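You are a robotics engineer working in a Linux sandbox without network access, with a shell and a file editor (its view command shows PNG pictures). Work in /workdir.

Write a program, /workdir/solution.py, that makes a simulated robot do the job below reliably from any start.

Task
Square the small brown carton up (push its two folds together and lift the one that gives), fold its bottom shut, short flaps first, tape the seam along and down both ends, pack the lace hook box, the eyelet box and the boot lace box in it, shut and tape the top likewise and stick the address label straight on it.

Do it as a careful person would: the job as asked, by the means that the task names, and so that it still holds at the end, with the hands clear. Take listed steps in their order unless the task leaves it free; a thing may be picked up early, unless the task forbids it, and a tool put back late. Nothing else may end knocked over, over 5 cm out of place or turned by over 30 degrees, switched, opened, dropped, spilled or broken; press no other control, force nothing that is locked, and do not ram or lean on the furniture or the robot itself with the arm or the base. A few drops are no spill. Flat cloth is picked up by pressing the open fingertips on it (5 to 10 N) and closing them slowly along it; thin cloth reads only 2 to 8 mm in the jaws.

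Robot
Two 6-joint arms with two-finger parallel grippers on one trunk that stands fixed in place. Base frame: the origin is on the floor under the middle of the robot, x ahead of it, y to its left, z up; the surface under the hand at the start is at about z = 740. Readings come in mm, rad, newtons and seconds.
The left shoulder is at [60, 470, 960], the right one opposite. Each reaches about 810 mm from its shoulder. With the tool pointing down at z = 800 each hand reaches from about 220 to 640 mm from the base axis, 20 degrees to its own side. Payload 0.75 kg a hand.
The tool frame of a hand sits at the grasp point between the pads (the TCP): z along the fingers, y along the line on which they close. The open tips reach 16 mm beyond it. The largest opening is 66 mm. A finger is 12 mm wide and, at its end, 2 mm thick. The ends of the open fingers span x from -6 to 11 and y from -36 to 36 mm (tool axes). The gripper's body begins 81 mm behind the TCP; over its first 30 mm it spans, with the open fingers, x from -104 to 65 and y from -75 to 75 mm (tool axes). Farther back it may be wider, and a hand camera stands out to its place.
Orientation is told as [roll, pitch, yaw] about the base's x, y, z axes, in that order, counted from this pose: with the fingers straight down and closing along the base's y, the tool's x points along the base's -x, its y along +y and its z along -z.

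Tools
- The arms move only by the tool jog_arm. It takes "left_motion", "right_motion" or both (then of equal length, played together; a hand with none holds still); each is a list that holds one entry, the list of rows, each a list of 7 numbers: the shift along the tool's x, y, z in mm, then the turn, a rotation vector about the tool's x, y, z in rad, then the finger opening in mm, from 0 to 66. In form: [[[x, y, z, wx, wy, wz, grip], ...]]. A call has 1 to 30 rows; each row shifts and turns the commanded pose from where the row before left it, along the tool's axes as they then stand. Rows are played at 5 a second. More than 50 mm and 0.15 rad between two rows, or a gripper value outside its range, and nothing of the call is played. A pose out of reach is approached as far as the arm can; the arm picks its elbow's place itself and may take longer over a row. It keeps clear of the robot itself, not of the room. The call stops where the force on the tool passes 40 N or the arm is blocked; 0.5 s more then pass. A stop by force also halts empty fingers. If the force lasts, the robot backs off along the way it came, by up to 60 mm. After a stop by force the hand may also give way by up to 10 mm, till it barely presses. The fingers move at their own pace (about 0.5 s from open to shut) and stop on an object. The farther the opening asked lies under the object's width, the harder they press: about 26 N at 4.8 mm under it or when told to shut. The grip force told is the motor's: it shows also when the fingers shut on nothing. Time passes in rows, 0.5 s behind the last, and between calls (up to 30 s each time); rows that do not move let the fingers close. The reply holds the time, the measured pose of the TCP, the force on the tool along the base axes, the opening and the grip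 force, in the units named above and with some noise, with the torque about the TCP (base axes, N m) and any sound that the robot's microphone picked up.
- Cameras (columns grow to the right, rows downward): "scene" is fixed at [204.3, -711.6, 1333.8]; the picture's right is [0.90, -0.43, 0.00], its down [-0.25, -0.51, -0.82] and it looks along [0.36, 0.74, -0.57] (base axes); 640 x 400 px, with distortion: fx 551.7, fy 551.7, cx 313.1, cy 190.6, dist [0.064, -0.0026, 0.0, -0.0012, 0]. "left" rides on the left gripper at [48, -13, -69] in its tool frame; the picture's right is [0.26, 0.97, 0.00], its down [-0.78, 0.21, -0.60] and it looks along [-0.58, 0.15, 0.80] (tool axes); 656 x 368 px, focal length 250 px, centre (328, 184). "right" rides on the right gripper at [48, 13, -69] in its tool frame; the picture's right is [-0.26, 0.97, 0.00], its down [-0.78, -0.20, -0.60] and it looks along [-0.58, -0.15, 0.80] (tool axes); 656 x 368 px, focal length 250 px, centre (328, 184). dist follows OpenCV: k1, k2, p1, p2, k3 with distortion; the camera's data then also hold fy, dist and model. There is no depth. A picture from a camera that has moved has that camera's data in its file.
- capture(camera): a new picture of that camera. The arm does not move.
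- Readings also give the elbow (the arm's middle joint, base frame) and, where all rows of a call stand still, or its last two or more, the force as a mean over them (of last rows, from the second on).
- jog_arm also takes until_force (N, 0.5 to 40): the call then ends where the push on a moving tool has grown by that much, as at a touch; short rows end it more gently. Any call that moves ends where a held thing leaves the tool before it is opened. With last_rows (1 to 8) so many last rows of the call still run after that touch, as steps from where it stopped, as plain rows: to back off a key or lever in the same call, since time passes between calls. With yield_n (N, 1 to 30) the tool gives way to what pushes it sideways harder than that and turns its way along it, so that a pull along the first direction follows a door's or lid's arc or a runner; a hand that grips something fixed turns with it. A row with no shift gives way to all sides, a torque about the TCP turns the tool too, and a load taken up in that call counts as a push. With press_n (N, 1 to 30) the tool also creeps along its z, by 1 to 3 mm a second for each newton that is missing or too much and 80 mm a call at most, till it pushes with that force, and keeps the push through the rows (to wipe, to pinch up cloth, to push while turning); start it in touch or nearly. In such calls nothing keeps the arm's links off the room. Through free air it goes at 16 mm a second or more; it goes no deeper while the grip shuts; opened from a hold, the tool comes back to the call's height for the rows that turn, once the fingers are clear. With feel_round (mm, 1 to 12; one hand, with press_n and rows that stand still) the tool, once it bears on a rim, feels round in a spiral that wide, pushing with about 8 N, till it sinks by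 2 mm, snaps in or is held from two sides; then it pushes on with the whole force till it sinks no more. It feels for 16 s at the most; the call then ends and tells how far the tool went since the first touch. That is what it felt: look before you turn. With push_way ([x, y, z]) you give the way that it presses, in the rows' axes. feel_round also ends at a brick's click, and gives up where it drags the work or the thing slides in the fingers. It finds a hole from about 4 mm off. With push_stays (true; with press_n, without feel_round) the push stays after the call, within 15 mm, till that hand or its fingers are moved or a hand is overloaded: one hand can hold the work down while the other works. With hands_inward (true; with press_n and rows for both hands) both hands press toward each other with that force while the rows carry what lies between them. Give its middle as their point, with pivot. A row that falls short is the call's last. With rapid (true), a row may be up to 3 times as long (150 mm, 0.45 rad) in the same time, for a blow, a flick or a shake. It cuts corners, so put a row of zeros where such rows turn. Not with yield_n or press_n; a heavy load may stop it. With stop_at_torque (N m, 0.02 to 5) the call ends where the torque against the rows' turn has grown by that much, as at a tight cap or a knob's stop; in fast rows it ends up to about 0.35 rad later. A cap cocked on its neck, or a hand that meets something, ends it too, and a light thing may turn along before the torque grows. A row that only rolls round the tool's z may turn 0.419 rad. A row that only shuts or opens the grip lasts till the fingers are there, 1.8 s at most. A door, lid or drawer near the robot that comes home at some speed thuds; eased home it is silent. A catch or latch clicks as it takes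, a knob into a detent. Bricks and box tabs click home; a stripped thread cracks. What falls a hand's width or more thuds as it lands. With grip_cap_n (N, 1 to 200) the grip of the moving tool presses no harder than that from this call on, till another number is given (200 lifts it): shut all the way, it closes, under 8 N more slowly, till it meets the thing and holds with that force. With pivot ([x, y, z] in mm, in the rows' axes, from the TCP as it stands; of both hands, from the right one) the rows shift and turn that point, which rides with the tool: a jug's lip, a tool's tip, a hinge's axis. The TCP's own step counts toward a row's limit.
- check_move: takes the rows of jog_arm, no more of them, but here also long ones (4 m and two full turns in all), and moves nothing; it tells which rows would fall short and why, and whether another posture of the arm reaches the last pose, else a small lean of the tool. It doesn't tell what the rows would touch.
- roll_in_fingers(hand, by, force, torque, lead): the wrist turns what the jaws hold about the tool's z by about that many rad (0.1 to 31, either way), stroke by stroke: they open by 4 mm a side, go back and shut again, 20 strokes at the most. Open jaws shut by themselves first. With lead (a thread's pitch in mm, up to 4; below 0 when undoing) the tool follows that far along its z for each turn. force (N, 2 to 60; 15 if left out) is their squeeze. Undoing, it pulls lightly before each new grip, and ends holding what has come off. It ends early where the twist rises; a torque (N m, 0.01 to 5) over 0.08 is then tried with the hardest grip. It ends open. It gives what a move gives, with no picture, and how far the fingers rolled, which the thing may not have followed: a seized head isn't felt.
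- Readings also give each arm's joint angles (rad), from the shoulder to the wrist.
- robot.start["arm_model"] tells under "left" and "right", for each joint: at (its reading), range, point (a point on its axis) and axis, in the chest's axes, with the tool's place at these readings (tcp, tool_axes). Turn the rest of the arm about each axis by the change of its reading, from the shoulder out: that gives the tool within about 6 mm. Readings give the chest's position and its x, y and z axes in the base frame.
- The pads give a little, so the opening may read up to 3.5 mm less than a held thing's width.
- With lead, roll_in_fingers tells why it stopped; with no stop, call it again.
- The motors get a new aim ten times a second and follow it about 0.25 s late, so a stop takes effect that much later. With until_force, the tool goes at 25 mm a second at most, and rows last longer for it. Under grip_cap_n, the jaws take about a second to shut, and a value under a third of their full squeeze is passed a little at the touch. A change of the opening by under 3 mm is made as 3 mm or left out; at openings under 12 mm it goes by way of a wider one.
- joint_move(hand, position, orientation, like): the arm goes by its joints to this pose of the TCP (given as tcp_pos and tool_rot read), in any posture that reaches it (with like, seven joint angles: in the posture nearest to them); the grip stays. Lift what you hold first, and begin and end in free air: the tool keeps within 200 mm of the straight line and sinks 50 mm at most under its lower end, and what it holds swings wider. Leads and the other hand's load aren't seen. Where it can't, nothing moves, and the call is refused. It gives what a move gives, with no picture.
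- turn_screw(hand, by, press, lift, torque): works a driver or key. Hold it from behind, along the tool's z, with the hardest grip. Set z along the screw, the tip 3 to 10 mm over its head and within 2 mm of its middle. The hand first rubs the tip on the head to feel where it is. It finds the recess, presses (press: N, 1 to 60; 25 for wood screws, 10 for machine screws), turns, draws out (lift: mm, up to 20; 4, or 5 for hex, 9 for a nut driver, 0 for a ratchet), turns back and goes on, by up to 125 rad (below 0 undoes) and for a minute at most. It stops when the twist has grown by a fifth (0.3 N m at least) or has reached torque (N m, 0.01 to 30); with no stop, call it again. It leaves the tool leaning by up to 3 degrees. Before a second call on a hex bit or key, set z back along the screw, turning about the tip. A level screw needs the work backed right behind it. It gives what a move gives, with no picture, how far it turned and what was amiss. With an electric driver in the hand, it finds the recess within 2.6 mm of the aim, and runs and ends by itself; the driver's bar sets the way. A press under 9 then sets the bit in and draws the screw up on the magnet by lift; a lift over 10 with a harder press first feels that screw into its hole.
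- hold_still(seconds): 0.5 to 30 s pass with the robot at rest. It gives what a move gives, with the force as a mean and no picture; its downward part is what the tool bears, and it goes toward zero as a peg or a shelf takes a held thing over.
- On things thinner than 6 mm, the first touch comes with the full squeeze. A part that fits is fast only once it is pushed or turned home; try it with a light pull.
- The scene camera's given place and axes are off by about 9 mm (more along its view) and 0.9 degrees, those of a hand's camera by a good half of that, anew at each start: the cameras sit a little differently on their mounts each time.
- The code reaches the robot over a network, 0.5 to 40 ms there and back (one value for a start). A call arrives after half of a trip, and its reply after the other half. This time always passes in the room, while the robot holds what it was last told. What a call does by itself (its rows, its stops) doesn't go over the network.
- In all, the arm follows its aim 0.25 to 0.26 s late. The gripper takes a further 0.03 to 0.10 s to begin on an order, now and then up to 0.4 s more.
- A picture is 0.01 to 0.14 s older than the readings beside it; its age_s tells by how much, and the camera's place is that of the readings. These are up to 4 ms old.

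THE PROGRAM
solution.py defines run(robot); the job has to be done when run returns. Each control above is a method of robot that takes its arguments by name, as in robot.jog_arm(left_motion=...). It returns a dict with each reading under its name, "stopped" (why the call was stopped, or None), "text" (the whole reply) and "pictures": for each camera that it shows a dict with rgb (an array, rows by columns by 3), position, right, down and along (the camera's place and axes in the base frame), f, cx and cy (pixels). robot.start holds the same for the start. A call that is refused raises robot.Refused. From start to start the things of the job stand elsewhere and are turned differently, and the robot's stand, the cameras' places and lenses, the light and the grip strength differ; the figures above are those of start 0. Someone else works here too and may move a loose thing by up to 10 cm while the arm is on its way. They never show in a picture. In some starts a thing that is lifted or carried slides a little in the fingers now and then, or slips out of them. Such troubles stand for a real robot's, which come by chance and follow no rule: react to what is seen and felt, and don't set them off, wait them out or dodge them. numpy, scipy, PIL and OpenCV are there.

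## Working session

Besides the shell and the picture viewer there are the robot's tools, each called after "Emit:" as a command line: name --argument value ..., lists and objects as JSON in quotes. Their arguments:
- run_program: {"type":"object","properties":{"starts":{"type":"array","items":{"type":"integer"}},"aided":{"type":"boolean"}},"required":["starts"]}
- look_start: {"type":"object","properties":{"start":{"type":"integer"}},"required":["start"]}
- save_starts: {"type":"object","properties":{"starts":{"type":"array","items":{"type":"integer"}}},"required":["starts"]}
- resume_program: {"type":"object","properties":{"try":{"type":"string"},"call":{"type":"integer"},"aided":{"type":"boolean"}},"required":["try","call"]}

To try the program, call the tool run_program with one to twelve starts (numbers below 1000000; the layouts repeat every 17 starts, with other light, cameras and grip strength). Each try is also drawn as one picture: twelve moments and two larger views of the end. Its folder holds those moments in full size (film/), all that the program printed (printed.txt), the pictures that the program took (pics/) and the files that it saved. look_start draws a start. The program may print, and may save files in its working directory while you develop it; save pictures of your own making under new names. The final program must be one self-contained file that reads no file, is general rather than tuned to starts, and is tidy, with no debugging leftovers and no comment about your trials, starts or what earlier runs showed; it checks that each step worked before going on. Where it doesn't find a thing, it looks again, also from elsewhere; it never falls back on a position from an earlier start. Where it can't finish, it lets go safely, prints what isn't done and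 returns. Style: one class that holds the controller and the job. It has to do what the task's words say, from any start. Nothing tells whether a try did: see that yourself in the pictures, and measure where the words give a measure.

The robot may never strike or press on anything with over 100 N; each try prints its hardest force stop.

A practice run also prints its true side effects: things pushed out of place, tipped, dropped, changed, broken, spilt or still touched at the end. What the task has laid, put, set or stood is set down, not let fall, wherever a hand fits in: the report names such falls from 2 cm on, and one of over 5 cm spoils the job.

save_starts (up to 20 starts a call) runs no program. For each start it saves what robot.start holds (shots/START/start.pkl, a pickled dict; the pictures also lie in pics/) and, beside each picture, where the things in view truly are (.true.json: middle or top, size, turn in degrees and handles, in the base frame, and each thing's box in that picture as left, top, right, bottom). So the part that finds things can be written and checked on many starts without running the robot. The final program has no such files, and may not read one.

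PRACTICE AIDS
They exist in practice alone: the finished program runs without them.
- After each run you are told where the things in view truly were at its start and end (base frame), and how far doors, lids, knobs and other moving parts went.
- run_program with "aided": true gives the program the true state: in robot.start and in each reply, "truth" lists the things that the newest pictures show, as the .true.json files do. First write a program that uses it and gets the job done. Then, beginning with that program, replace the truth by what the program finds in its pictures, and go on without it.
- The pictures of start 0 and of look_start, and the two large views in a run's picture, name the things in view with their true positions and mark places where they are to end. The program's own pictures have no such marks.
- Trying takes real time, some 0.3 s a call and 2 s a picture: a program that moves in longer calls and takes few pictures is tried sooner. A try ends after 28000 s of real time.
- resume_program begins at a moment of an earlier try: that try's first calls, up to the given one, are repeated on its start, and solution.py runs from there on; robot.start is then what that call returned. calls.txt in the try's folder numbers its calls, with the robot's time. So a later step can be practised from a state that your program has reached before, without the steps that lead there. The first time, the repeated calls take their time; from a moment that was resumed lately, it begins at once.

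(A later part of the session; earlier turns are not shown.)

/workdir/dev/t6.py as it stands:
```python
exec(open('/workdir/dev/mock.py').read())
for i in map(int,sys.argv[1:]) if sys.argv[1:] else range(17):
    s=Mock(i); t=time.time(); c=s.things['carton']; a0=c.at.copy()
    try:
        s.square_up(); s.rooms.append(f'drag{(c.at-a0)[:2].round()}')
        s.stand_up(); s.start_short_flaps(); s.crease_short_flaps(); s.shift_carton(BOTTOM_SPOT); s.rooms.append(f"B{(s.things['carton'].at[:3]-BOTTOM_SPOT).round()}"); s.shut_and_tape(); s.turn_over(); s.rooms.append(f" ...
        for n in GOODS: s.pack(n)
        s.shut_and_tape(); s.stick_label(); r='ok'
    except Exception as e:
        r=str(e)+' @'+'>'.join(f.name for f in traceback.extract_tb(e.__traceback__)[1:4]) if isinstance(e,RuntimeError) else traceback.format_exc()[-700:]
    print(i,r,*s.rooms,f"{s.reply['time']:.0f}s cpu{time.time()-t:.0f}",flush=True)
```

```bash
cd /workdir && cat src/70_pack.py src/80_job.py src/90_run.py; cat dev/j3.py dev/harness.py dev/b.sh
```

```text
    # -------------------------------------------------------------------------------------------------- packing

    def grasp_of(self, name, heading, dip, beyond, depth):
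        """The tool's pose in a box's own axes, for a grasp across its width and this far beyond its middle."""
        return level(heading) * beyond + Z * (GOODS[name][1][2] - depth), pointing(heading, dip)

    def picking_way(self, name, *grasp):
        pose = absolute(self.place_of(name), self.grasp_of(name, *grasp))
        return [shifted(pose, 15 * Z - 80 * pose[1][:, 2]), shifted(pose, 25 * Z), pose]

    def pick(self, hand, name, grasps):
        """Lift one of the goods with the best of these grasps."""
        _, over, grasp = self.reach_for(hand, name, partial(self.picking_way, name), grasps, 66)
        self.move(**{hand: over})
        self.settle(hand)
        self.move(8, **{hand: grasp})
        self.settle(hand)
        if not -6 < self.fingers(hand, 0) - GOODS[name][1][1] < 3:
            raise RuntimeError(f'the fingers missed the {name}')
        self.take_up(hand, name, relative(self.place_of(name), grasp))
        self.nudge(hand, 70 * Z, 15)

    def packing_grasps(self, name):
        return [(heading, *STOWAGE[name].grasp, -4) for heading in (0, 180)]

    def within_reach(self, name, enough):
        options = ((None, self.picking_way(name, *grasp)) for grasp in self.packing_grasps(name))
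        return self.choose('right', options, (name, *SIDE), 66, enough).room >= enough

    def passing_place(self, name):
        """A free place on the board or the table that both hands reach, and the left hand's grasps that fit it."""
        grasps = [(heading, dip, 0, 2) for dip in (70, 55) for heading in (0, 180)]
        middle, axes = self.place_of('board')
        spots = [(*(middle + axes[:, 1] * off)[:2], bearing(axes[:, 0]), TABLE + BOARD[2]) for off in (-85, 85)]
        spots += sorted(product(range(260, 560, 20), range(-100, 120, 20), (0, -30, 30, -60, 60), [TABLE]),
                        key=lambda spot: abs(spot[1] + 20) + abs(spot[2]) / 2 + abs(spot[0] - 300) / 8)
        for enough, at in product((18, 8), np.array(spots, float)):
            with self.supposing(name, at):
                below = ['board'] if at[3] > TABLE else []
                if self.leeway(self.things[name].shape(at), name, *below) > enough and self.within_reach(name, enough / 2 + 4):
                    fit = [grasp for grasp in grasps if self.choose(
                        'left', [(None, self.picking_way(name, *grasp))], (name, *SIDE), 66).room > enough / 2]
                    if fit:
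                        return at, fit
        raise RuntimeError(f'there is no place to pass the {name} on')

    def lay_down(self, hand, at):
        """Set the box in the hand down at this place and let go of it."""
        rest = absolute((np.r_[at[:2], at[3]], yawed(at[2])), self.arm[hand].grasp)
        self.prepare(hand, [(None, [shifted(rest, 70 * Z), shifted(rest, 20 * Z)])])
        self.set_down(hand, rest)
        self.put_down(hand).at = at
        self.fingers(hand, 66)
        self.nudge(hand, 90 * Z)

    def pass_on(self, name):
        """With the left hand, put one of the goods down where the right hand can take it."""
        at, grasps = self.passing_place(name)
        self.pick('left', name, grasps)
        self.lay_down('left', at)
        self.park('left')

    def pack(self, name):
        """Set one of the goods in the carton; it leans outward on the way, so that the hand clears the flaps."""
        carton, stow, (_, width, height) = self.things['carton'], STOWAGE[name], GOODS[name][1]
        self.inspect('carton', 'right', dip=65)
        if not self.within_reach(name, 6):
            self.pass_on(name)
        self.pick('right', name, self.packing_grasps(name))
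        grasp = self.arm['right'].grasp
        ahead = bearing(grasp[1][:, 2])

        def pose(side, share, z, lean=0):
            axes = turn(lean * level(carton.at[2] + 90)) @ yawed(carton.at[2] + 90 * side - ahead)
            middle = np.r_[self.by_carton(stow.along * share, stow.across * side * (share + 1) / 2)[:2], z + height / 2]
            return absolute((middle - axes[:, 2] * height / 2, axes), grasp)

        def way(side):
            floor = carton.rim - stow.depth
            return [pose(side, 0.3, carton.rim + FLAP + 25), pose(side, 0.3, carton.rim + 25),
                    pose(side, 1, max(floor + 14, carton.rim - 35), stow.lean), pose(side, 1, floor + 3, stow.lean)]

        over, mouth, inside, rest = way(self.prepare('right', ((side, way(side)) for side in (1, -1)), ['carton', 'table']))
        self.settle('right')
        self.move(15, right=mouth)
        self.move(10, right=inside)
        self.settle('right')
        self.move(5, right=rest)
        thing = self.put_down('right')
        thing.at = np.r_[self.by_carton(stow.along, stow.across)[:2], carton.at[2] + 90, carton.rim - stow.depth]
        self.fingers('right', width + 10)
        for station in (inside, mouth, over):
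            self.move(12, right=station)
        if not self.recognise(name, [self.peek('right', self.by_carton(0, 0, -60), carton.at[2], 85, 300)], thing.at):
            raise RuntimeError(f'the {name} is not in the carton')
        del self.things[name]

    # ------------------------------------------------------------------------------------------------ labelling

    @staticmethod
    def label_grasp(heading, dip, roll):
        """The tool's pose in the label's axes: aslant on the end that overhangs the feeder, jaws above each other."""
        return tip_at(np.array([11 - LABEL[0] / 2, -22 * np.sign(heading), 0]), pointing(heading, dip, roll))

    def label_way(self, *grasp):
        place, pose = self.place_of('label'), self.label_grasp(*grasp)
        back = -40 * level(grasp[0])
        return [absolute(place, shifted(pose, off)) for off in (back + 60 * Z, back, 0, [-15, 0, 15], [-50, 0, 60])]

    def on_top(self, end, pose, along=0, up=0):
        """A pose that is told in the axes of a label in the middle of the carton's top, pointing to this end."""
        axes = yawed(self.things['carton'].at[2] + end)
        return absolute((self.by_carton(0, 0, CARD + up) + axes @ [along, -6, 0], axes), pose)

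    def dabbing(self, end, along, across, up, heading, dip):
        return self.on_top(end, tip_at(np.array([along, across, up]), pointing(heading, dip), FINGERTIP + 5 * X))

    def stick_label(self):
        """Draw the label off its feeder, lay it on the top, and have the other hand press it before letting go."""
        plans = []
        for hand, end in (('left', 180), ('right', 0)):
            for grasp in LABEL_GRASPS:
                laying = [self.on_top(end, self.label_grasp(*grasp), *at) for at in ((16, 110), (0, 9))]
                room = min(self.choose(hand, [(None, self.label_way(*grasp))], ('label', *SIDE), 30).room,
                           self.choose(hand, [(None, laying)], ('carton', *SIDE), 10).room)
                plans.append((min(room, 12), -len(plans), hand, end, grasp))
        _, _, hand, end, grasp = max(plans)
        helper, held = other(hand), self.label_grasp(*grasp)
        _, before, at, loose, clear = self.reach_for(hand, 'label', self.label_way, [grasp], 30)
        self.move(**{hand: before})
        self.settle(hand)
        self.move(8, **{hand: at})
        self.settle(hand)
        self.fingers(hand, 0)
        self.move(5, **{hand: loose})
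        self.move(8, **{hand: clear})
        self.nudge(hand, 90 * Z, 15)
        hanging = (dots([brick((-50, -38, -80), (57, 38, 0))]) - held[0]) @ held[1]
        self.arm[hand].spheres = np.c_[hanging, np.full(len(hanging), 3)]
        self.prepare(hand, [(None, [self.on_top(end, held, 16, 115)])])
        self.arm[hand].spheres = np.zeros((0, 4))
        self.settle(hand)
        for along, up in ((16, 75), (16, 60), (8, 40), (2, 20), (0, 9)):
            self.move(5, **{hand: self.on_top(end, held, along, up)})
        stance = self.face_label(helper, end, [(12, 16)])
        self.dab(helper, end, 12, 16, stance)
        self.fingers(hand, 10)
        self.nudge(hand, -42 * unit(self.aim(hand)[1][:, 2] * [1, 1, 0]), 3)
        self.nudge(helper, 15 * Z, 5)
        for side in SIDE:
            self.withdraw(side)
            self.park(side)
        spots = list(product((20, 0, -20), (-16, 6, 28)))
        stance = self.face_label('right', end, spots)
        for along, across in spots:
            self.move(8, right=self.dabbing(end, along, across, 14, *stance))
            self.dab('right', end, along, across, stance)
        self.nudge('right', 15 * Z, 5)
        self.withdraw('right')
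        self.check_label()

    def check_label(self):
        """See that the label lies straight on the carton's top."""
        carton = self.things['carton']
        carton.colours = 'card', 'amber', 'white'
        views = self.inspect('carton', 'right', dip=70, distance=300)
        middle = self.by_carton(0, 0, CARD)
        if not self.recognise('label', views, (*middle[:2], carton.at[2], middle[2])):
            raise RuntimeError('the label is not on the carton')
        if abs(wrap(self.things['label'].at[2] - carton.at[2], 180)) > 10:
            print('The label sticks askew.')

    def face_label(self, hand, end, spots):
        """Bring the open fingers over the label; gives the heading and dip in which they reach these spots on it."""
        stances = product((end + 90, end + 70) if hand == 'right' else (-90, -110, -125), (60, 50, 40, 35))
        ways = ((stance, [self.dabbing(end, *spots[0], 60, *stance)] + [self.dabbing(end, *at, 0, *stance) for at in spots])
                for stance in stances)
        return self.prepare(hand, ways, ['carton'], 56)

    def dab(self, hand, end, along, across, stance):
        self.move(8, **{hand: self.dabbing(end, along, across, 3, *stance)})
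        self.move(4, 3, **{hand: (*self.dabbing(end, along, across, 0, *stance), -14 * Z)})

    # -------------------------------------------------------------------------------------------------- the job

    def steps(self):
        return [('finding the things', self.survey),
                ('squaring the carton up', self.square_up),
                ('standing the carton on its top flaps', self.stand_up),
                ('folding the short bottom flaps', self.start_short_flaps),
                ('creasing the short bottom flaps', self.crease_short_flaps),
                ('placing the carton for taping', partial(self.shift_carton, BOTTOM_SPOT)),
                ('shutting and taping the bottom', self.shut_and_tape),
                ('turning the carton over', self.turn_over),
                ('placing the carton for packing', partial(self.shift_carton, TOP_SPOT)),
                *((f'packing the {name}', partial(self.pack, name)) for name in GOODS),
                ('folding the short top flaps', self.crease_short_flaps),
                ('shutting and taping the top', self.shut_and_tape),
                ('sticking the label on', self.stick_label)]

    def let_go(self, hand):
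        """Put back what the hand holds, or else open it where it is, and take it out of the way."""
        arm = self.arm[hand]
        if arm.held and self.width(hand) < 12:
            self.put_down(hand)
        if not arm.held and self.width(hand) > 1:
            self.fingers(hand, min(66, self.width(hand) + 12))
        with suppress(RuntimeError):
            self.withdraw(hand)
        if arm.held:
            name, thing = arm.held
            self.return_gun() if name == 'tape gun' else self.lay_down(hand, thing.at)
        self.park(hand)

    def recover(self):
        """After a step has failed: free both hands, and see how the carton now stands."""
        for hand in ('right', 'left') * 2:
            with suppress(RuntimeError, self.robot.Refused):
                self.let_go(hand)
        if 'carton' in self.things:
            with suppress(RuntimeError, self.robot.Refused):
                self.inspect('carton', 'right', 'left')

    def attempt(self, title, step):
        for _ in range(4):
            try:
                step()
                return True
            except (RuntimeError, self.robot.Refused) as trouble:
                print(f'Trouble in {title}: {trouble}.')
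                self.recover()
        return False

    def work(self):
        steps = self.steps()
        while steps and self.attempt(*steps[0]):
            steps.pop(0)
        print('Not done: ' + '; '.join(title for title, _ in steps) + '.' if steps else 'The carton is packed and labelled.')


def run(robot):
    CartonPacker(robot).work()
STOP = os.environ.get('X', None) or open('/workdir/tmp/stop').read().strip()
NAMES = 'survey square stand short crease1 shift1 tape1 turn shift2 pack0 pack1 pack2 crease2 tape2 label'.split()
def steps(s): return [(n, f) for n, (_, f) in zip(NAMES, s.steps())]
def key(r): return '%.1f_%.0f_%.0f' % (r['time'], r['left_tcp_pos'][0] * 10, r['right_tcp_pos'][1] * 10)
def job(s):
    S = steps(s); names = [n for n, _ in S]; first = 0
    if s.robot.start['time'] > 1:
        f = min(glob.glob('/workdir/tmp/ck/*.pkl'), key=lambda f: np.abs(np.array(os.path.basename(f).split('_')[:3], float) - np.array(key(s.robot.start).split('_'), float)) @ [1, 1, 1] - os.path.getmtime(f) * 1e-7)
        s.load(f); first = names.index(f[:-4].split('_')[-1]) + 1; s.log('LOADED', f)
    for name, fn in S[first:]:
        def step():
            s.stage = name; s.log('=====', name)
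            try: fn()
            except (RuntimeError, s.robot.Refused) as e:
                s.log('TROUBLE', name, e, '@' + '>'.join(f.name for f in traceback.extract_tb(e.__traceback__)[1:6] if f.name not in ('follow', 'play'))); s.dump(); raise
        if not s.attempt(name, step): s.log('GAVE UP', name); break
        s.wait(0.5); s.save('/workdir/tmp/ck/' + key(s.reply) + '_' + name); s.dump()
        if name == STOP: break


# ======================================================================== dev harness
import sys, pickle, time, traceback, marshal, types, glob, os, json
np.set_printoptions(precision=1, suppress=True, linewidth=220)
class Spy:
    def __init__(y, robot, s): y.r = robot; y.s = s
    def __getattr__(y, k): return getattr(y.r, k)
    def capture(y, camera):
        y.got = r = y.r.capture(camera=camera); y.s.n += 1; y.s.take(r); return r
class Dev(CartonPacker):
    def __init__(s, robot):
        s.n = 0; s.T = {}; s.shots = []; s.trace = []; s.out = open('log.txt', 'w', buffering=1); s.t0 = time.time()
        super().__init__(Spy(robot, s)); s.take(robot.start)
    def log(s, *a): print(f"[{s.n} {s.reply['time']:.0f}s]", *a, file=s.out)
    def take(s, r):
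        s.fresh = {t['name'].replace('small brown carton ', ''): t for t in r.get('truth', [])}; s.T.update(s.fresh)
    def call(s, control, **k):
        s.n += 1
        r = super().call(control, **k); s.take(r)
        ex = [x for x in r['text'].split('\n') if not x.startswith(('left_', 'right_', 'chest', 'time', 'right joints', 'left joints', 'stops so far', 'Stops so far'))]
        if ex and control != 'capture': s.log('  !!', control, [x[:200] for x in ex], np.array(r['left_force']), np.array(r['right_force']))
        return r
    def snap(s, camera):
        v = super().snap(camera); r = s.reply; v.index = len(s.shots)
        s.shots.append(dict(n=s.n, cam=camera, reply={k: x for k, x in r.items() if k not in ('pictures', 'truth')}, T=dict(s.T), fresh=list(s.fresh),
            nominal=s.nominal, pic={k: x for k, x in s.robot.got['pictures'][camera].items() if k != 'rgb'}, mount=dict(s.mount), off={h: s.arm[h].offset for h in SIDE},
            things={k: t.at.copy() for k, t in s.things.items()}, stage=getattr(s, 'stage', '')))
        return v
    def name_of(s, thing): return next((k for k, t in s.things.items() if t is thing), str(thing.colours))
    def measure(s, views, thing, guess):
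        at, sup = super().measure(views, thing, guess)
        s.log('  measure', s.name_of(thing), [v.index for v in views], 'from', np.array(guess), 'to', at, f'sup {sup:.2f} sh {s.share(views, thing.colours, thing.shape(at)):.2f}', s.true_of(thing)); return at, sup
    def true_of(s, thing):
        k = {'card': 'small brown carton', 'blue': 'lace hook box', 'yellow': 'eyelet box', 'green': 'boot lace box', 'white': 'address label', 'red': 'red tape gun'}[thing.colours[0]]
        if s.name_of(thing) == 'board': k = 'goods board'
        t = s.T.get(k)
        if not t: return ''
        if k == 'small brown carton' and 'left wall' in s.T:
            W = s.T['left wall']['now']; fl = {k.replace(' flap', '').replace(' bottom', 'B').replace(' top', 'T'): round(v['now']) for k, v in s.T.items() if 'flap' in k and abs(v['now']) > 2}
            c = np.array(t['centre'], float)
            if c[2] > 770:
                sg = 1 if c[2] > 830 else -1; u = level(t['yaw']); v = np.cross(Z, u) * sg; c = c + v * 1.75 + blend(u, v, W) * 70
            return f"TRUE {c} {t['yaw']} tilt {t['tilt']} W {W} {fl}"
        return f"TRUE {t['centre']} {t['yaw']} tilt {t['tilt']}"
    def align(s, views, colours, shape, guess, *a):
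        at, sup = super().align(views, colours, shape, guess, *a)
        if len(guess) < 3: s.log('  align', [v.index for v in views], at, f'sup {sup:.2f}', s.T.get('red tape gun', {}).get('centre'))
        return at, sup
    def calibrate(s, views):
        sup = super().calibrate(views); s.log('calibrate', f'{sup:.2f}', s.things['carton'].at, s.true_of(s.things['carton']), {h: np.degrees(a.offset) for h, a in s.arm.items()}, s.mount); return sup
    def choose(s, hand, options, *a, **k):
        t = time.time(); seen = []; b = super().choose(hand, ((seen.append(o) or o) for o in options), *a, **k)
        if sys._getframe(1).f_code.co_name == 'prepare' and b.room < 5: s.log('  WHY', [why(s, hand, p, *a[:2]) for c, p in seen[:8]])
        if sys._getframe(1).f_code.co_name == 'prepare' and (b.room < 5 or getattr(b, 'choice', 0) is not None): s.log('  choose', hand, getattr(b, 'choice', None), f'room {b.room:.0f}', np.degrees(getattr(b, 'start', 0)).round(), f'{time.time() - t:.1f}s')
        return b
    def follow(s, paths, pushes=None):
        try:
            super().follow(paths, pushes)
            if getattr(s, 'watch', 0) and s.arm['right'].held and s.arm['right'].push.any(): s.snap('scene')
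        finally:
            for h in paths:
                a = s.arm[h]; s.trace.append(dict(h=h, n=s.n, who=sys._getframe(1).f_code.co_name, cmd=inverse(h, [a.command], np.sign(a.goal[4]))[0], q=s.read_joints(h), sense=a.sense, push=a.push, held=bool(a.loads), F=s.reply[h + '_force'], adrift=a.adrift, rows=len(paths[h]), last=np.diff(np.array(paths[h])[-3:], axis=0)))
            f = sys._getframe(1)
            while f.f_code.co_name in ('play', 'move', 'nudge', 'follow', 'roll', 'fold_both', 'dab'): f = f.f_back
            if f.f_code.co_name not in ('sweep', 'withdraw'):
                out = ''
                for h in SIDE:
                    a = s.arm[h]
                    if h in paths or a.push.any():
                        p, R = s.pose(h); out += f" {h[0].upper()} tip{(p + R @ a.tip).round(1)} m{s.miss(h)} F{np.array(s.reply[h + '_force']).round()}" + (f" w{s.width(h)} g{s.reply[h + '_grasp_force']}" if abs(s.width(h) - a.grip) > 0.5 else '')
                if s.arm['right'].held and s.arm['right'].held[0] == 'tape gun' and 'red tape gun' in s.fresh and type(s) is Dev and 'carton' in s.things: out += s.roller()
                c = s.things.get('carton'); tr = s.true_of(c) if c else ''
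                s.log(f'   .{f.f_code.co_name}:{f.f_lineno}', out.replace('[ ', '[').replace('  ', ' ').replace('. ', ' ').replace('.]', ']'), tr if tr != getattr(s, 'tr', '') else ''); s.tr = tr
    def wait(s, seconds):
        r = super().wait(seconds)
        if seconds > 1: s.log('   .wait', r['left_width'], r['right_width'], r['right_grasp_force'], s.true_of(s.things['carton']))
        return r
    def roller(s):
        g = s.T['red tape gun']; c = np.array(g['centre'], float); d = np.array(g['handles'][0]) - c; G0 = s.pose('right')[1] @ s.arm['right'].grasp[1].T
        def f(w):
            G = turn(w) @ G0; y = np.radians(g['yaw'])
            return np.r_[(G @ [-93.4, -17.5, 0] - d) / .5, (np.degrees(np.arccos(np.clip(G[2, 2], -1, 1))) - g['tilt']) / .3, (G[1, 0] * np.cos(y) - G[0, 0] * np.sin(y)) / (.005 * np.hypot(G[0, 0], G[1, 0]) + 1e-3)]
        w = least_squares(f, np.zeros(3)).x; G = turn(w) @ G0; t = s.T['small brown carton']; u = level(t['yaw']); v = np.cross(Z, u) * (1 if t['centre'][2] > 830 else -1)
        m = np.array(t['centre'], float) + v * 1.75 + blend(u, v, s.T['left wall']['now']) * 70 + Z * 53.5; far = u * np.sign(u @ level(s.things['carton'].at[2])); B = np.c_[far, np.cross(Z, far), Z]
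        return f" ROLLER{(c + G @ GUN_ROLLER - m) @ B} turned{w @ G0} axle{np.degrees(G[:, 2] @ B)[[0, 2]]}"
    def err(s, h, tag=''):
        s.log('  ', tag, h, 'at', s.pose(h)[0], 'miss', s.miss(h), 'F', np.array(s.reply[h + '_force']), 'w', s.width(h))
    def save(s, name):
        import copy
        d = {k: v for k, v in s.__dict__.items() if k not in ('robot', 'reply', 'trace', 'shots', 'out', 't0', 'res')}
        d['things'] = {k: (t.colours, t.at, {a: b for a, b in vars(t).items() if a not in ('colours', 'at', 'shape', 'bulk')}, pack_fn(t.shape), pack_fn(t.bulk)) for k, t in s.things.items()}
        d['arm'] = {h: Record(**{**vars(a), 'held': a.held and (a.held[0], Record(**{**vars(a.held[1]), 'shape': pack_fn(a.held[1].shape), 'bulk': pack_fn(a.held[1].bulk)}))}) for h, a in s.arm.items()}
        pickle.dump(d, open(name + '.pkl', 'wb')); s.log('SAVED', name, 'call', s.n)
    def load(s, path):
        d = pickle.load(open(path, 'rb')); T = dict(s.T)
        d['things'] = {k: Record(colours=c, at=at, shape=unpack_fn(a), bulk=unpack_fn(b), **rest) for k, (c, at, rest, a, b) in d['things'].items()}
        for a in d['arm'].values():
            if a.held: a.held[1].shape, a.held[1].bulk = unpack_fn(a.held[1].shape), unpack_fn(a.held[1].bulk)
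        s.__dict__.update(d); s.T.update(T)
        for t in [*s.things.values(), *(a.held[1] for a in s.arm.values() if a.held)]: t.least = getattr(t, 'least', -np.inf)
    def dump(s): pickle.dump(s.shots, open('shots.pkl', 'wb')); pickle.dump(s.trace, open('trace.pkl', 'wb'))
def pack_fn(f):
    if f is None: return None
    return f.__closure__[0].cell_contents if f.__closure__ else f.__name__
def unpack_fn(x): return None if x is None else globals()[x] if isinstance(x, str) else resting(x)
def run(robot):
    s = Dev(robot)
    try: job(s)
    except Exception: s.log('EXC', traceback.format_exc()[-1500:]); print('EXC', traceback.format_exc()[-120:])
    finally: s.log('END real', round(time.time() - s.t0)); s.dump()
def why(s,hand,poses,ignore=(),opening=None):
    way=poses[:1]+[p for a,b in zip(poses,poses[1:]) for p in between(a,b)]; ob=s.obstacles(ignore); out=[]
    names=['table','base','mast','leaflet','wall']['table' in ignore:]+[n for n,t in s.things.items() if n not in ignore for _ in (t.bulk or t.shape)(t.at)]
    for bend in (1,-1):
        q=inverse(hand,way,bend)
        if not np.isfinite(q).all(): return 'far@%d/%d'%(np.isnan(q).any(1).argmax(),len(q))
        P,r=s.spheres(hand,q,s.arm[hand].grip if opening is None else opening); T={}
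        for k,n in enumerate(names):
            g=gaps(P[:,2:],[b[k:k+1] for b in ob.boxes])-r[2:]; T[f'{n}#{k}/s{g.min(0).argmin()+2}']=g.min(1)
        for h,(p,pr) in ob.arms.items():
            if h!=hand: T['arm']=(np.linalg.norm(P[:,:,None]-p[:,None],axis=3)-r[:,None]-pr).min((1,2))
        d=np.linalg.norm(P[:,10:,None]-P[:,None,:7],axis=3)-r[10:,None]-r[:7]; T[f'self/s{d.min((0,2)).argmin()+10}']=d.min((1,2))
        m=np.minimum(q-JOINT_LOW,JOINT_HIGH-q); T[f'joint{m.min(0).argmin()}']=300*m.min(1)-8; st=np.linalg.norm(P[:,9]-shoulder(hand),axis=1); T['near']=st-125; T['far']=2*(602-st); T['straight']=200*np.abs(q[:,4])-25
        k=min(T,key=lambda k:T[k].min()); out.append((T[k].min(),f'{k}@{T[k].argmin()}/{len(q)}'))
    return max(out)[1]
#!/bin/bash
# build a dev solution: src + harness + job file
cd /workdir; cat src/[1-8]*.py dev/harness.py "$@" > solution.py; python3 -c "import ast;ast.parse(open('solution.py').read())"
```

```bash
cd /workdir && sed -n 305,311p src/10_head.py; sed -n 1,48p src/20_motion.py
```

```text
    """The shape of a rigid thing that stands level; at: x, y, yaw, z."""
    return lambda at: placed(parts, np.r_[at[:2], at[3]], yawed(at[2]))


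GUN_GRASP = GUN_GRIP, pointing(0, 35 - GUN_DROOP)
GUN_BODY = [brick((-153.5, -27.5, -16), (-26, -10, 14)), drum(GUN_ROLL, 52.5, -24, 24),
            brick((-40, -63, -29), (153, 0, 27))]


class Slipped(RuntimeError):
    """What the fingers held has left them."""


class CartonPacker:
    """The controller of both arms, the cameras, and the job."""

    def __init__(self, robot):
        self.robot, self.reply, self.heard = robot, robot.start, ''
        self.random = np.random.default_rng(0)
        self.things, self.mat_colour, self.nominal = {}, {}, {}
        self.gun_home, self.caught, self.torn = None, False, False
        self.mount = {camera: np.zeros(6) for camera in ('scene', *SIDE)}
        self.arm = {hand: Record(offset=np.zeros(6), grip=66.0, tip=FINGERTIP, held=None, loads=[],
                                 spheres=np.zeros((0, 4))) for hand in SIDE}
        for hand in SIDE:
            self.resync(hand)

    # ------------------------------------------------------------------------------------------------ readings

    def call(self, control, **arguments):
        self.reply = getattr(self.robot, control)(**arguments)
        self.heard += ' '.join(line for line in self.reply['text'].split('\n') if 'heard' in line)
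        return self.reply

    def read_pose(self, hand):
        axes = Rotation.from_euler('xyz', self.reply[hand + '_tool_rot']).as_matrix() @ DOWN
        return np.array(self.reply[hand + '_tcp_pos']), axes

    def read_joints(self, hand, pose=None):
        """The joint readings, sharpened by the tool's pose, which is told more finely."""
        q = np.delete(self.reply[hand + '_joint angles'], 2)
        (p, axes), (read_p, read_axes) = forward(hand, q), pose or self.read_pose(hand)
        weight = 1 / np.repeat([0.15, 0.0005], 3)
        error = np.r_[read_p - p, rotvec(read_axes @ axes.T)] * weight
        system = np.vstack([jacobian(hand, q) * weight[:, None], np.eye(6) / 0.002])
        return q + np.linalg.lstsq(system, np.r_[error, np.zeros(6)], rcond=None)[0]

    def joints(self, hand):
        return self.read_joints(hand) + self.arm[hand].offset

    def pose(self, hand):
        """Where the tool truly is."""
        return forward(hand, self.joints(hand))

    def aim(self, hand):
```

```bash
cd /workdir && grep -n "start_tape\|roll_on_wall\|touch_wall\|finish_tape\|heard" runs/088_start34/log.txt | cut -c1-260 | sed -n 1,42p; cat dev/t13.py; cat dev/mall.sh; ls dev
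```

```text
164:[313 642s]    .start_tape:1412  L tip[309.8 -189.9 918.1] m[1.8 -0.5 3 ] F[-0 2 24] R tip[450.9 -64.6 866.6] m[-0.5 2.4 -2.9] F[18 15 3] w21.7 g33.2 ROLLER[127.6  6.5 -49.6] turned[0.4 0.9 -0.2] axle[0.4 -0.9] 
166:[315 644s]    .roll_on_wall:1397  L tip[309.9 -189.9 918.1] m[1.8 -0.5 3 ] F[-1 3 23] R tip[434.7 -82.2 868.6] m[1.8 -0.3 0.7] F[21 17 0] w22.3 g32.6 ROLLER[117.5  3.6 -46.7] turned[-0.2 1  3.5] axle[-0.1 -1 ] TRUE [ 357.7 -146.6  861. ] -141.0 tilt 90 W 8
167:[316 645s]    .roll_on_wall:1397  L tip[309.8 -189.8 918 ] m[1.8 -0.4 2.9] F[-1 2 23] R tip[430.9 -86.8 873.5] m[1 -2.4 5.9] F[-11 -6 -10] w22.6 g33.0 ROLLER[118.1  2 -40.7] turned[0.2 0.8 5.2] axle[-0.9 -1 ] 
168:[317 646s]    .roll_on_wall:1397  L tip[309.9 -189.9 918.1] m[1.8 -0.6 3 ] F[-0 2 21] R tip[427.8 -87.2 873.5] m[1 -0.3 6.2] F[-9 -5 -11] w22.6 g32.8 ROLLER[116.5  3.2 -41.6] turned[1.4 1 5.1] axle[-3.3 -1.8] TRUE [ 356.7 -147.9  861. ] -140.0 tilt 90 W 87
169:[318 647s]    .roll_on_wall:1397  L tip[309.9 -189.9 918.1] m[1.9 -0.5 3 ] F[0 2 24] R tip[426 -88.2 874.3] m[2.3 1.2 7.2] F[-5 -1 -10] w22.6 g33.4 ROLLER[115.8  3.9 -41.5] turned[1.8 1.1 5 ] axle[-3.3 -2 ] TRUE [ 355.8 -148.8  862. ] -140.0 tilt 90 W 87.6
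170:[319 648s]   !! jog_arm ['heard: rip'] [ 0.   2.  22.7] [-10.   -5.4 -12.1]
171:[319 648s]    .roll_on_wall:1397  L tip[309.9 -190  918 ] m[1.8 -0.7 2.9] F[0 2 23] R tip[420.2 -94.2 870.8] m[-0.5 -2.4 3.9] F[-10 -5 -12] w22.6 g32.8 ROLLER[117.1  1.3 -44.5] turned[-0  0.7 5.8] axle[-1.8 -0.9] TRUE [ 350.9 -153.7  861. ] -140.0 tilt 90 
172:[320 649s]    .touch_wall:1405  L tip[309.9 -190  918.1] m[1.8 -0.7 3 ] F[-1 2 23] R tip[414.9 -98.5 870 ] m[-2.8 -4.2 3.2] F[-11 -5 -14] w22.9 g32.9 ROLLER[114.8 -3.3 -46.2] turned[-3.1 0.5 5.9] axle[0 0] TRUE [ 347.9 -156.   861. ] -139.0 tilt 90 W 87.7 
173:[321 651s]   !! jog_arm ['heard: rip'] [ 0.2  1.3 22.6] [-13.6  -8.  -17.1]
174:[321 651s]    .roll_on_wall:1397  L tip[309.9 -190  918.1] m[1.8 -0.7 3 ] F[0 1 23] R tip[410.7 -99.9 904.3] m[-6.9 -5.6 1.5] F[-14 -8 -17] w23.2 g33.3 ROLLER[115.3 -9 -12.2] turned[-1.5 -0.1 6.7] axle[-2.9 0 ] TRUE [ 343.9 -154.2  861. ] -138.0 tilt 90 W 
175:[322 653s]    .start_tape:1416  L tip[309.9 -190  918.1] m[1.8 -0.7 3 ] F[0 1 23] R tip[444.9 -74.4 906.7] m[0.6 -1.7 1.2] F[19 15 5] w21.7 g32.4 ROLLER[134.9 -9.9 -10.7] turned[-2  0.5 0.4] axle[-1.6 0.1] 
176:[323 654s]    .start_tape:1416  L tip[309.9 -190  918 ] m[1.8 -0.7 2.9] F[0 1 23] R tip[444.8 -75.7 938.3] m[0.5 -3  3.8] F[-18 -14 -18] w21.7 g32.6 ROLLER[135 -11.2 20.4] turned[-1.1 0.4 0.9] axle[-2.4 -0.1] 
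177:[324 656s]    .start_tape:1416  L tip[309.9 -190  918 ] m[1.8 -0.7 2.9] F[-0 1 23] R tip[414.5 -96.7 935.7] m[-1.4 -1.1 1.2] F[15 12 5] w21.7 g33.4 ROLLER[99.1 -6.9 18.5] turned[-1.8 0.5 0.8] axle[-1.8 0.1] 
178:[325 657s]   !! jog_arm ['heard: rip'] [-0.3  0.6 22.9] [ 9.3  7.7 12.3]
179:[325 657s]    .start_tape:1416  L tip[309.9 -190  918 ] m[1.8 -0.7 2.9] F[-0 1 23] R tip[412.4 -98.6 927.7] m[-3.6 -3  1.2] F[9 8 12] w21.7 g33.5 ROLLER[96.3 -7 10.5] turned[-1.6 0.5 0.8] axle[-1.8 0.1] 
180:[326 658s]    .finish_tape:1423  L tip[300.6 -190.9 922.7] m[-2 -0.7 -6.4] F[0 -1 -7] R tip[412.3 -98.7 927.7] m[-3.7 -3.1 1.2] F[8 8 12] w21.7 g32.2 ROLLER[96.3 -7 10.5] turned[-1.6 0.5 0.8] axle[-1.8 0.1] 
181:[327 660s]    .finish_tape:1423  L tip[260.6 -136.6 929.9] m[-0.2 0.2 -4.2] F[ 7 -14 -4] R tip[412.3 -98.8 927.7] m[-3.7 -3.1 1.2] F[6 6 11] w21.7 g33.3 ROLLER[96.3 -6.6 10.5] turned[-1.9 0.7 0.8] axle[-1.4 -0.1] 
182:[328 662s]    .finish_tape:1423  L tip[281.8 -117.3 939.9] m[-1.3 -0.4 -0.2] F[-2 12 3] R tip[412.1 -98.8 927.7] m[-3.9 -3.1 1.2] F[6 6 10] w21.7 g33.1 ROLLER[94.7 -7.1 10.4] turned[-1.2 0.5 0.4] axle[-2 -0.2] 
183:[329 663s]    .finish_tape:1423  L tip[322.1 -103.2 933.6] m[-0.6 1 -1.5] F[-2 1 3] R tip[412.1 -98.9 927.7] m[-3.9 -3.2 1.2] F[5 5 9] w21.7 g33.0 ROLLER[94.7 -7.1 10.4] turned[-1.2 0.5 0.4] axle[-2 -0.2] 
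184:[330 664s]    .finish_tape:1424  L tip[324 -103.1 918.5] m[1.3 1 3.4] F[-2 0 23] R tip[412.1 -98.9 927.6] m[-3.9 -3.3 1.1] F[5 5 7] w21.7 g33.1 ROLLER[94.7 -7.5 10.4] turned[-1  0.3 0.4] axle[-2.3 -0.1] TRUE [ 343.9 -154.2  861. ] -138.0 tilt 90 W 87.7 {'l
185:[331 669s]   !! jog_arm ['heard: rip, rip, rip'] [-2.4 -0.2 24.3] [ 7.4  4.4 10.1]
186:[331 669s]    .finish_tape:1427  L tip[323.4 -103.7 918.4] m[0.7 0.5 3.3] F[-2 -0 24] R tip[333.7 -166  922.8] m[-2.9 -6.3 -3.7] F[7 4 10] w22.0 g33.2 ROLLER[-1.7 -6 10.6] turned[-0.5 0.6 2.2] axle[-2.9 0 ] 
187:[332 672s]   !! jog_arm ['heard: rip, rip'] [-0.7  0.3 24.8] [5.  6.4 8. ]
188:[332 672s]    .finish_tape:1427  L tip[323.5 -103.7 918.4] m[0.8 0.5 3.3] F[-1 0 25] R tip[277 -209.2 915.3] m[-6.8 -6.7 -11.2] F[5 6 8] w22.3 g32.8 ROLLER[-69.8 -3.1  9.7] turned[-0.9 0.6 3.7] axle[-2.9 0 ] 
189:[333 674s]    .finish_tape:1428  L tip[323.5 -103.7 918.4] m[0.8 0.5 3.3] F[-2 0 25] R tip[278.9 -206  930.2] m[-1.7 -0.9 -0.3] F[6 2 2] w21.7 g32.8 ROLLER[-74.7  1.9 19.1] turned[0.2 1.2 0.8] axle[-2.5 -1 ] 
190:[334 675s]    .finish_tape:1428  L tip[323.6 -103.7 918.4] m[0.9 0.5 3.3] F[-2 0 25] R tip[257.2 -222.7 931.2] m[-1.3 0.2 2.7] F[6 3 3] w21.7 g33.3 ROLLER[-103.1  1.4  20 ] turned[-0.6 0.9 0.6] axle[-2.2 -0 ] TRUE [ 343.9 -154.2  861. ] -138.0 tilt 90 W 87
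191:[335 677s]   !! jog_arm ['heard: rip'] [-1.6  0.  24.6] [ 3.2 -2.8  9.9]
192:[335 677s]    .finish_tape:1428  L tip[323.6 -103.6 918.4] m[0.9 0.5 3.3] F[-2 0 25] R tip[266.2 -213  915.1] m[7.7 10 20.6] F[3 -3 10] w22.0 g32.9 ROLLER[-83.5  2.7  9.6] turned[0.4 1 2.7] axle[-1.7 0 ] TRUE [ 342.9 -154.2  861. ] -138.0 tilt 90 W 87.7 {'
193:[336 678s]   !! jog_arm ['heard: rip'] [-0.5  0.5 24.2] [ 3.6 -4.2  4.5]
194:[336 678s]    .roll_on_wall:1397  L tip[323.6 -103.6 918.4] m[0.9 0.5 3.3] F[-0 0 24] R tip[277.5 -210.8 915.1] m[8.6 3.7 14.2] F[4 -4 4] w22.0 g33.0 ROLLER[-73.8 -1.5 10.5] turned[0.6 1.4 2.8] axle[-2.3 -0 ] 
195:[337 679s]    .touch_wall:1405  L tip[323.7 -103.6 918.4] m[1 0.6 3.3] F[-0 -0 24] R tip[283 -205.2 924.5] m[8  4.3 14.9] F[7 2 2] w21.7 g33.0 ROLLER[-70.5 -2.2 13.2] turned[-0.3 1.3 0.6] axle[-1.5 1 ] 
196:[338 681s]   !! jog_arm ['heard: rip'] [-1.1  0.4 24.7] [ 4.8 -4.7  7.7]
197:[338 681s]    .roll_on_wall:1397  L tip[323.7 -103.6 918.3] m[1 0.6 3.2] F[-1 0 25] R tip[291.4 -199.2 913.2] m[16.4 10.3 33.6] F[5 -5 8] w22.0 g33.1 ROLLER[-55.6 -3.4 10.1] turned[0.9 1.2 3 ] axle[-1.9 1 ] 
198:[339 684s]   !! jog_arm ['heard: rip'] [-0.3  0.7 24.4] [-7.2 -8.1  0.3]
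199:[339 684s]    .finish_tape:1434  L tip[323.7 -103.6 918.3] m[1 0.6 3.2] F[-0 1 24] R tip[296.3 -194.9 909.4] m[18.8 12.6 33.5] F[-7 -8 0] w22.6 g33.2 ROLLER[-41.6 -3  9.5] turned[0.7 1 5.3] axle[-1.5 1 ] TRUE [ 342.9 -153.2  861. ] -138.0 tilt 90 W 87.7 {'
200:[340 686s]    .finish_tape:1434  L tip[323.7 -103.6 918.3] m[1 0.6 3.2] F[-2 0 25] R tip[301 -188.7 913 ] m[22.1 17.8 40 ] F[-9 -3 3] w22.6 g32.9 ROLLER[-32  -0.6  9.4] turned[0.6 1.1 5.1] axle[-0.7 1.1] TRUE [ 341.9 -153.2  861. ] -138.0 tilt 90 W 87.7 {'
201:[341 688s]   !! jog_arm ['heard: rip'] [-1.6  1.  24.5] [-7.6 -7.6  6.8]
202:[341 688s]    .finish_tape:1434  L tip[323.8 -103.5 918.3] m[1.1 0.7 3.2] F[-2 1 24] R tip[306.9 -180.7 914.6] m[27.1 25 44.6] F[-8 -8 7] w22.6 g33.5 ROLLER[-21.4 -1.8  9.7] turned[-1  0.6 5.5] axle[0.9 2 ] TRUE [ 341.9 -152.2  861. ] -138.0 tilt 90 W 87.7
203:[342 690s]   !! jog_arm ['heard: rip'] [-1.3  4.6 23.4] [ 5.9  5.2 13. ]
204:[342 690s]    .finish_tape:1435  L tip[323.7 -103.7 918.3] m[1 0.5 3.2] F[-1 5 23] R tip[264.2 -208.9 900.2] m[11.1 18.4 30.7] F[6 5 13] w24.8 g32.8 ROLLER[-60.6 -13.7 13.1] turned[-11.4 -3.2  9.3] axle[3.5 11.9] TRUE [ 341.9 -153.2  861. ] -138.0 tilt 90 
205:[343 692s]    .finish_tape:1435  L tip[323.7 -103.7 918.4] m[1 0.5 3.3] F[-2 2 23] R tip[254 -228.9 959.9] m[1 -1.6 0.4] F[-4 -2 -13] w21.7 g33.1 ROLLER[-109.5 -21.2  43.8] turned[-2.9 -3 -0.2] axle[-3.6 4 ] 
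206:[344 693s]    .finish_tape:1436  L tip[324 -102.1 923.7] m[1.3 2 -3.4] F[1 -1 -7] ROLLER[-109.5 -21.2  44.8] turned[-2.8 -3.1 -0.2] axle[-3.6 4 ] 
exec(open('/workdir/dev/mock.py').read())
for L_ in map(int,sys.argv[1:]):
  s=Mock(L_); print('layout',L_,{k:t.at[:3].round() for k,t in s.things.items() if k in('board','tape gun','label')})
  ig=('carton',*SIDE)
  for yaw in (35,):
    print(' yaw',yaw,'cols x 330..390; lee/tape/hold/startR,L/turnR,L (same place)')
    for y in range(-260,-119,20):
        row=[]
        for x in (330,350,370,390):
            at=np.r_[x,y,yaw,90,0,0,0,0]; s.stands(upturned_carton,at,911); W=s.working_ways(at)
            f=lambda h,o,w: max(-99,s.choose(h,[(None,w)],ig,o,99).room)
            row.append('%3.0f/%3.0f/%3.0f/%3.0f,%3.0f/%3.0f,%3.0f'%(s.leeway(upturned_carton(at),'carton'),f(*W[0]),f(*W[1]),f(*W[2][:2],W[2][2][:4]),f(*W[3][:2],W[3][2][:4]),f(*W[2]),f(*W[3])))
        print(' y%4d'%y,' | '.join(row))
    at=np.r_[369,-180,yaw,90,0,0,0,0]; s.stands(upturned_carton,at,911); print('  why',[why(s,h,w,ig,o) for h,o,w in s.working_ways(at)])
#!/bin/bash
cd /workdir; (python3 dev/t6.py 0 2 4 6 8 10 12 14 16 > tmp/m1.txt &  python3 dev/t6.py 1 3 5 7 9 11 13 15 > tmp/m2.txt; wait); cat tmp/m1.txt tmp/m2.txt | sort -n | cut -c1-${W:-330}
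an1.py
an2.py
an3.py
an4.py
an5.py
an6.py
an7.py
b.sh
base0.py
base1.py
bx.py
cal.py
cal2.py
ctl.py
e1.py
e10.py
e11.py
e12.py
e13.py
e14.py
e15.py
e16.py
e17.py
e18.py
e19.py
e2.py
e20.py
e21.py
e22.py
e23.py
e24.py
e25.py
e26.py
e27.py
e28.py
e29.py
e3.py
e30.py
e31.py
e32.py
e4.py
e5.py
e6.py
e7.py
e8.py
e9.py
ed.py
end.sh
errs.py
fl.py
fr.py
fr2.py
g1.py
g2.py
g3.py
g4.py
g5.py
gun.py
harness.py
j1.py
j2.py
j3.py
j4.py
j5.py
j6.py
kin.py
kin_inc.py
known.py
last.sh
lay.py
lb.py
lg.sh
ls.sh
mall.sh
mk.sh
mock.py
off.py
og.py
pic.py
pk.py
pre.py
r4.py
r5.py
reach1.py
reach2.py
reach3.py
rl.sh
sheet.py
sq.py
st.py
st.sh
t1.py
t10.py
t11.py
t12.py
t13.py
t2.py
t3.py
t4.py
t5.py
t6.py
t7.py
t8.py
t9.py
```

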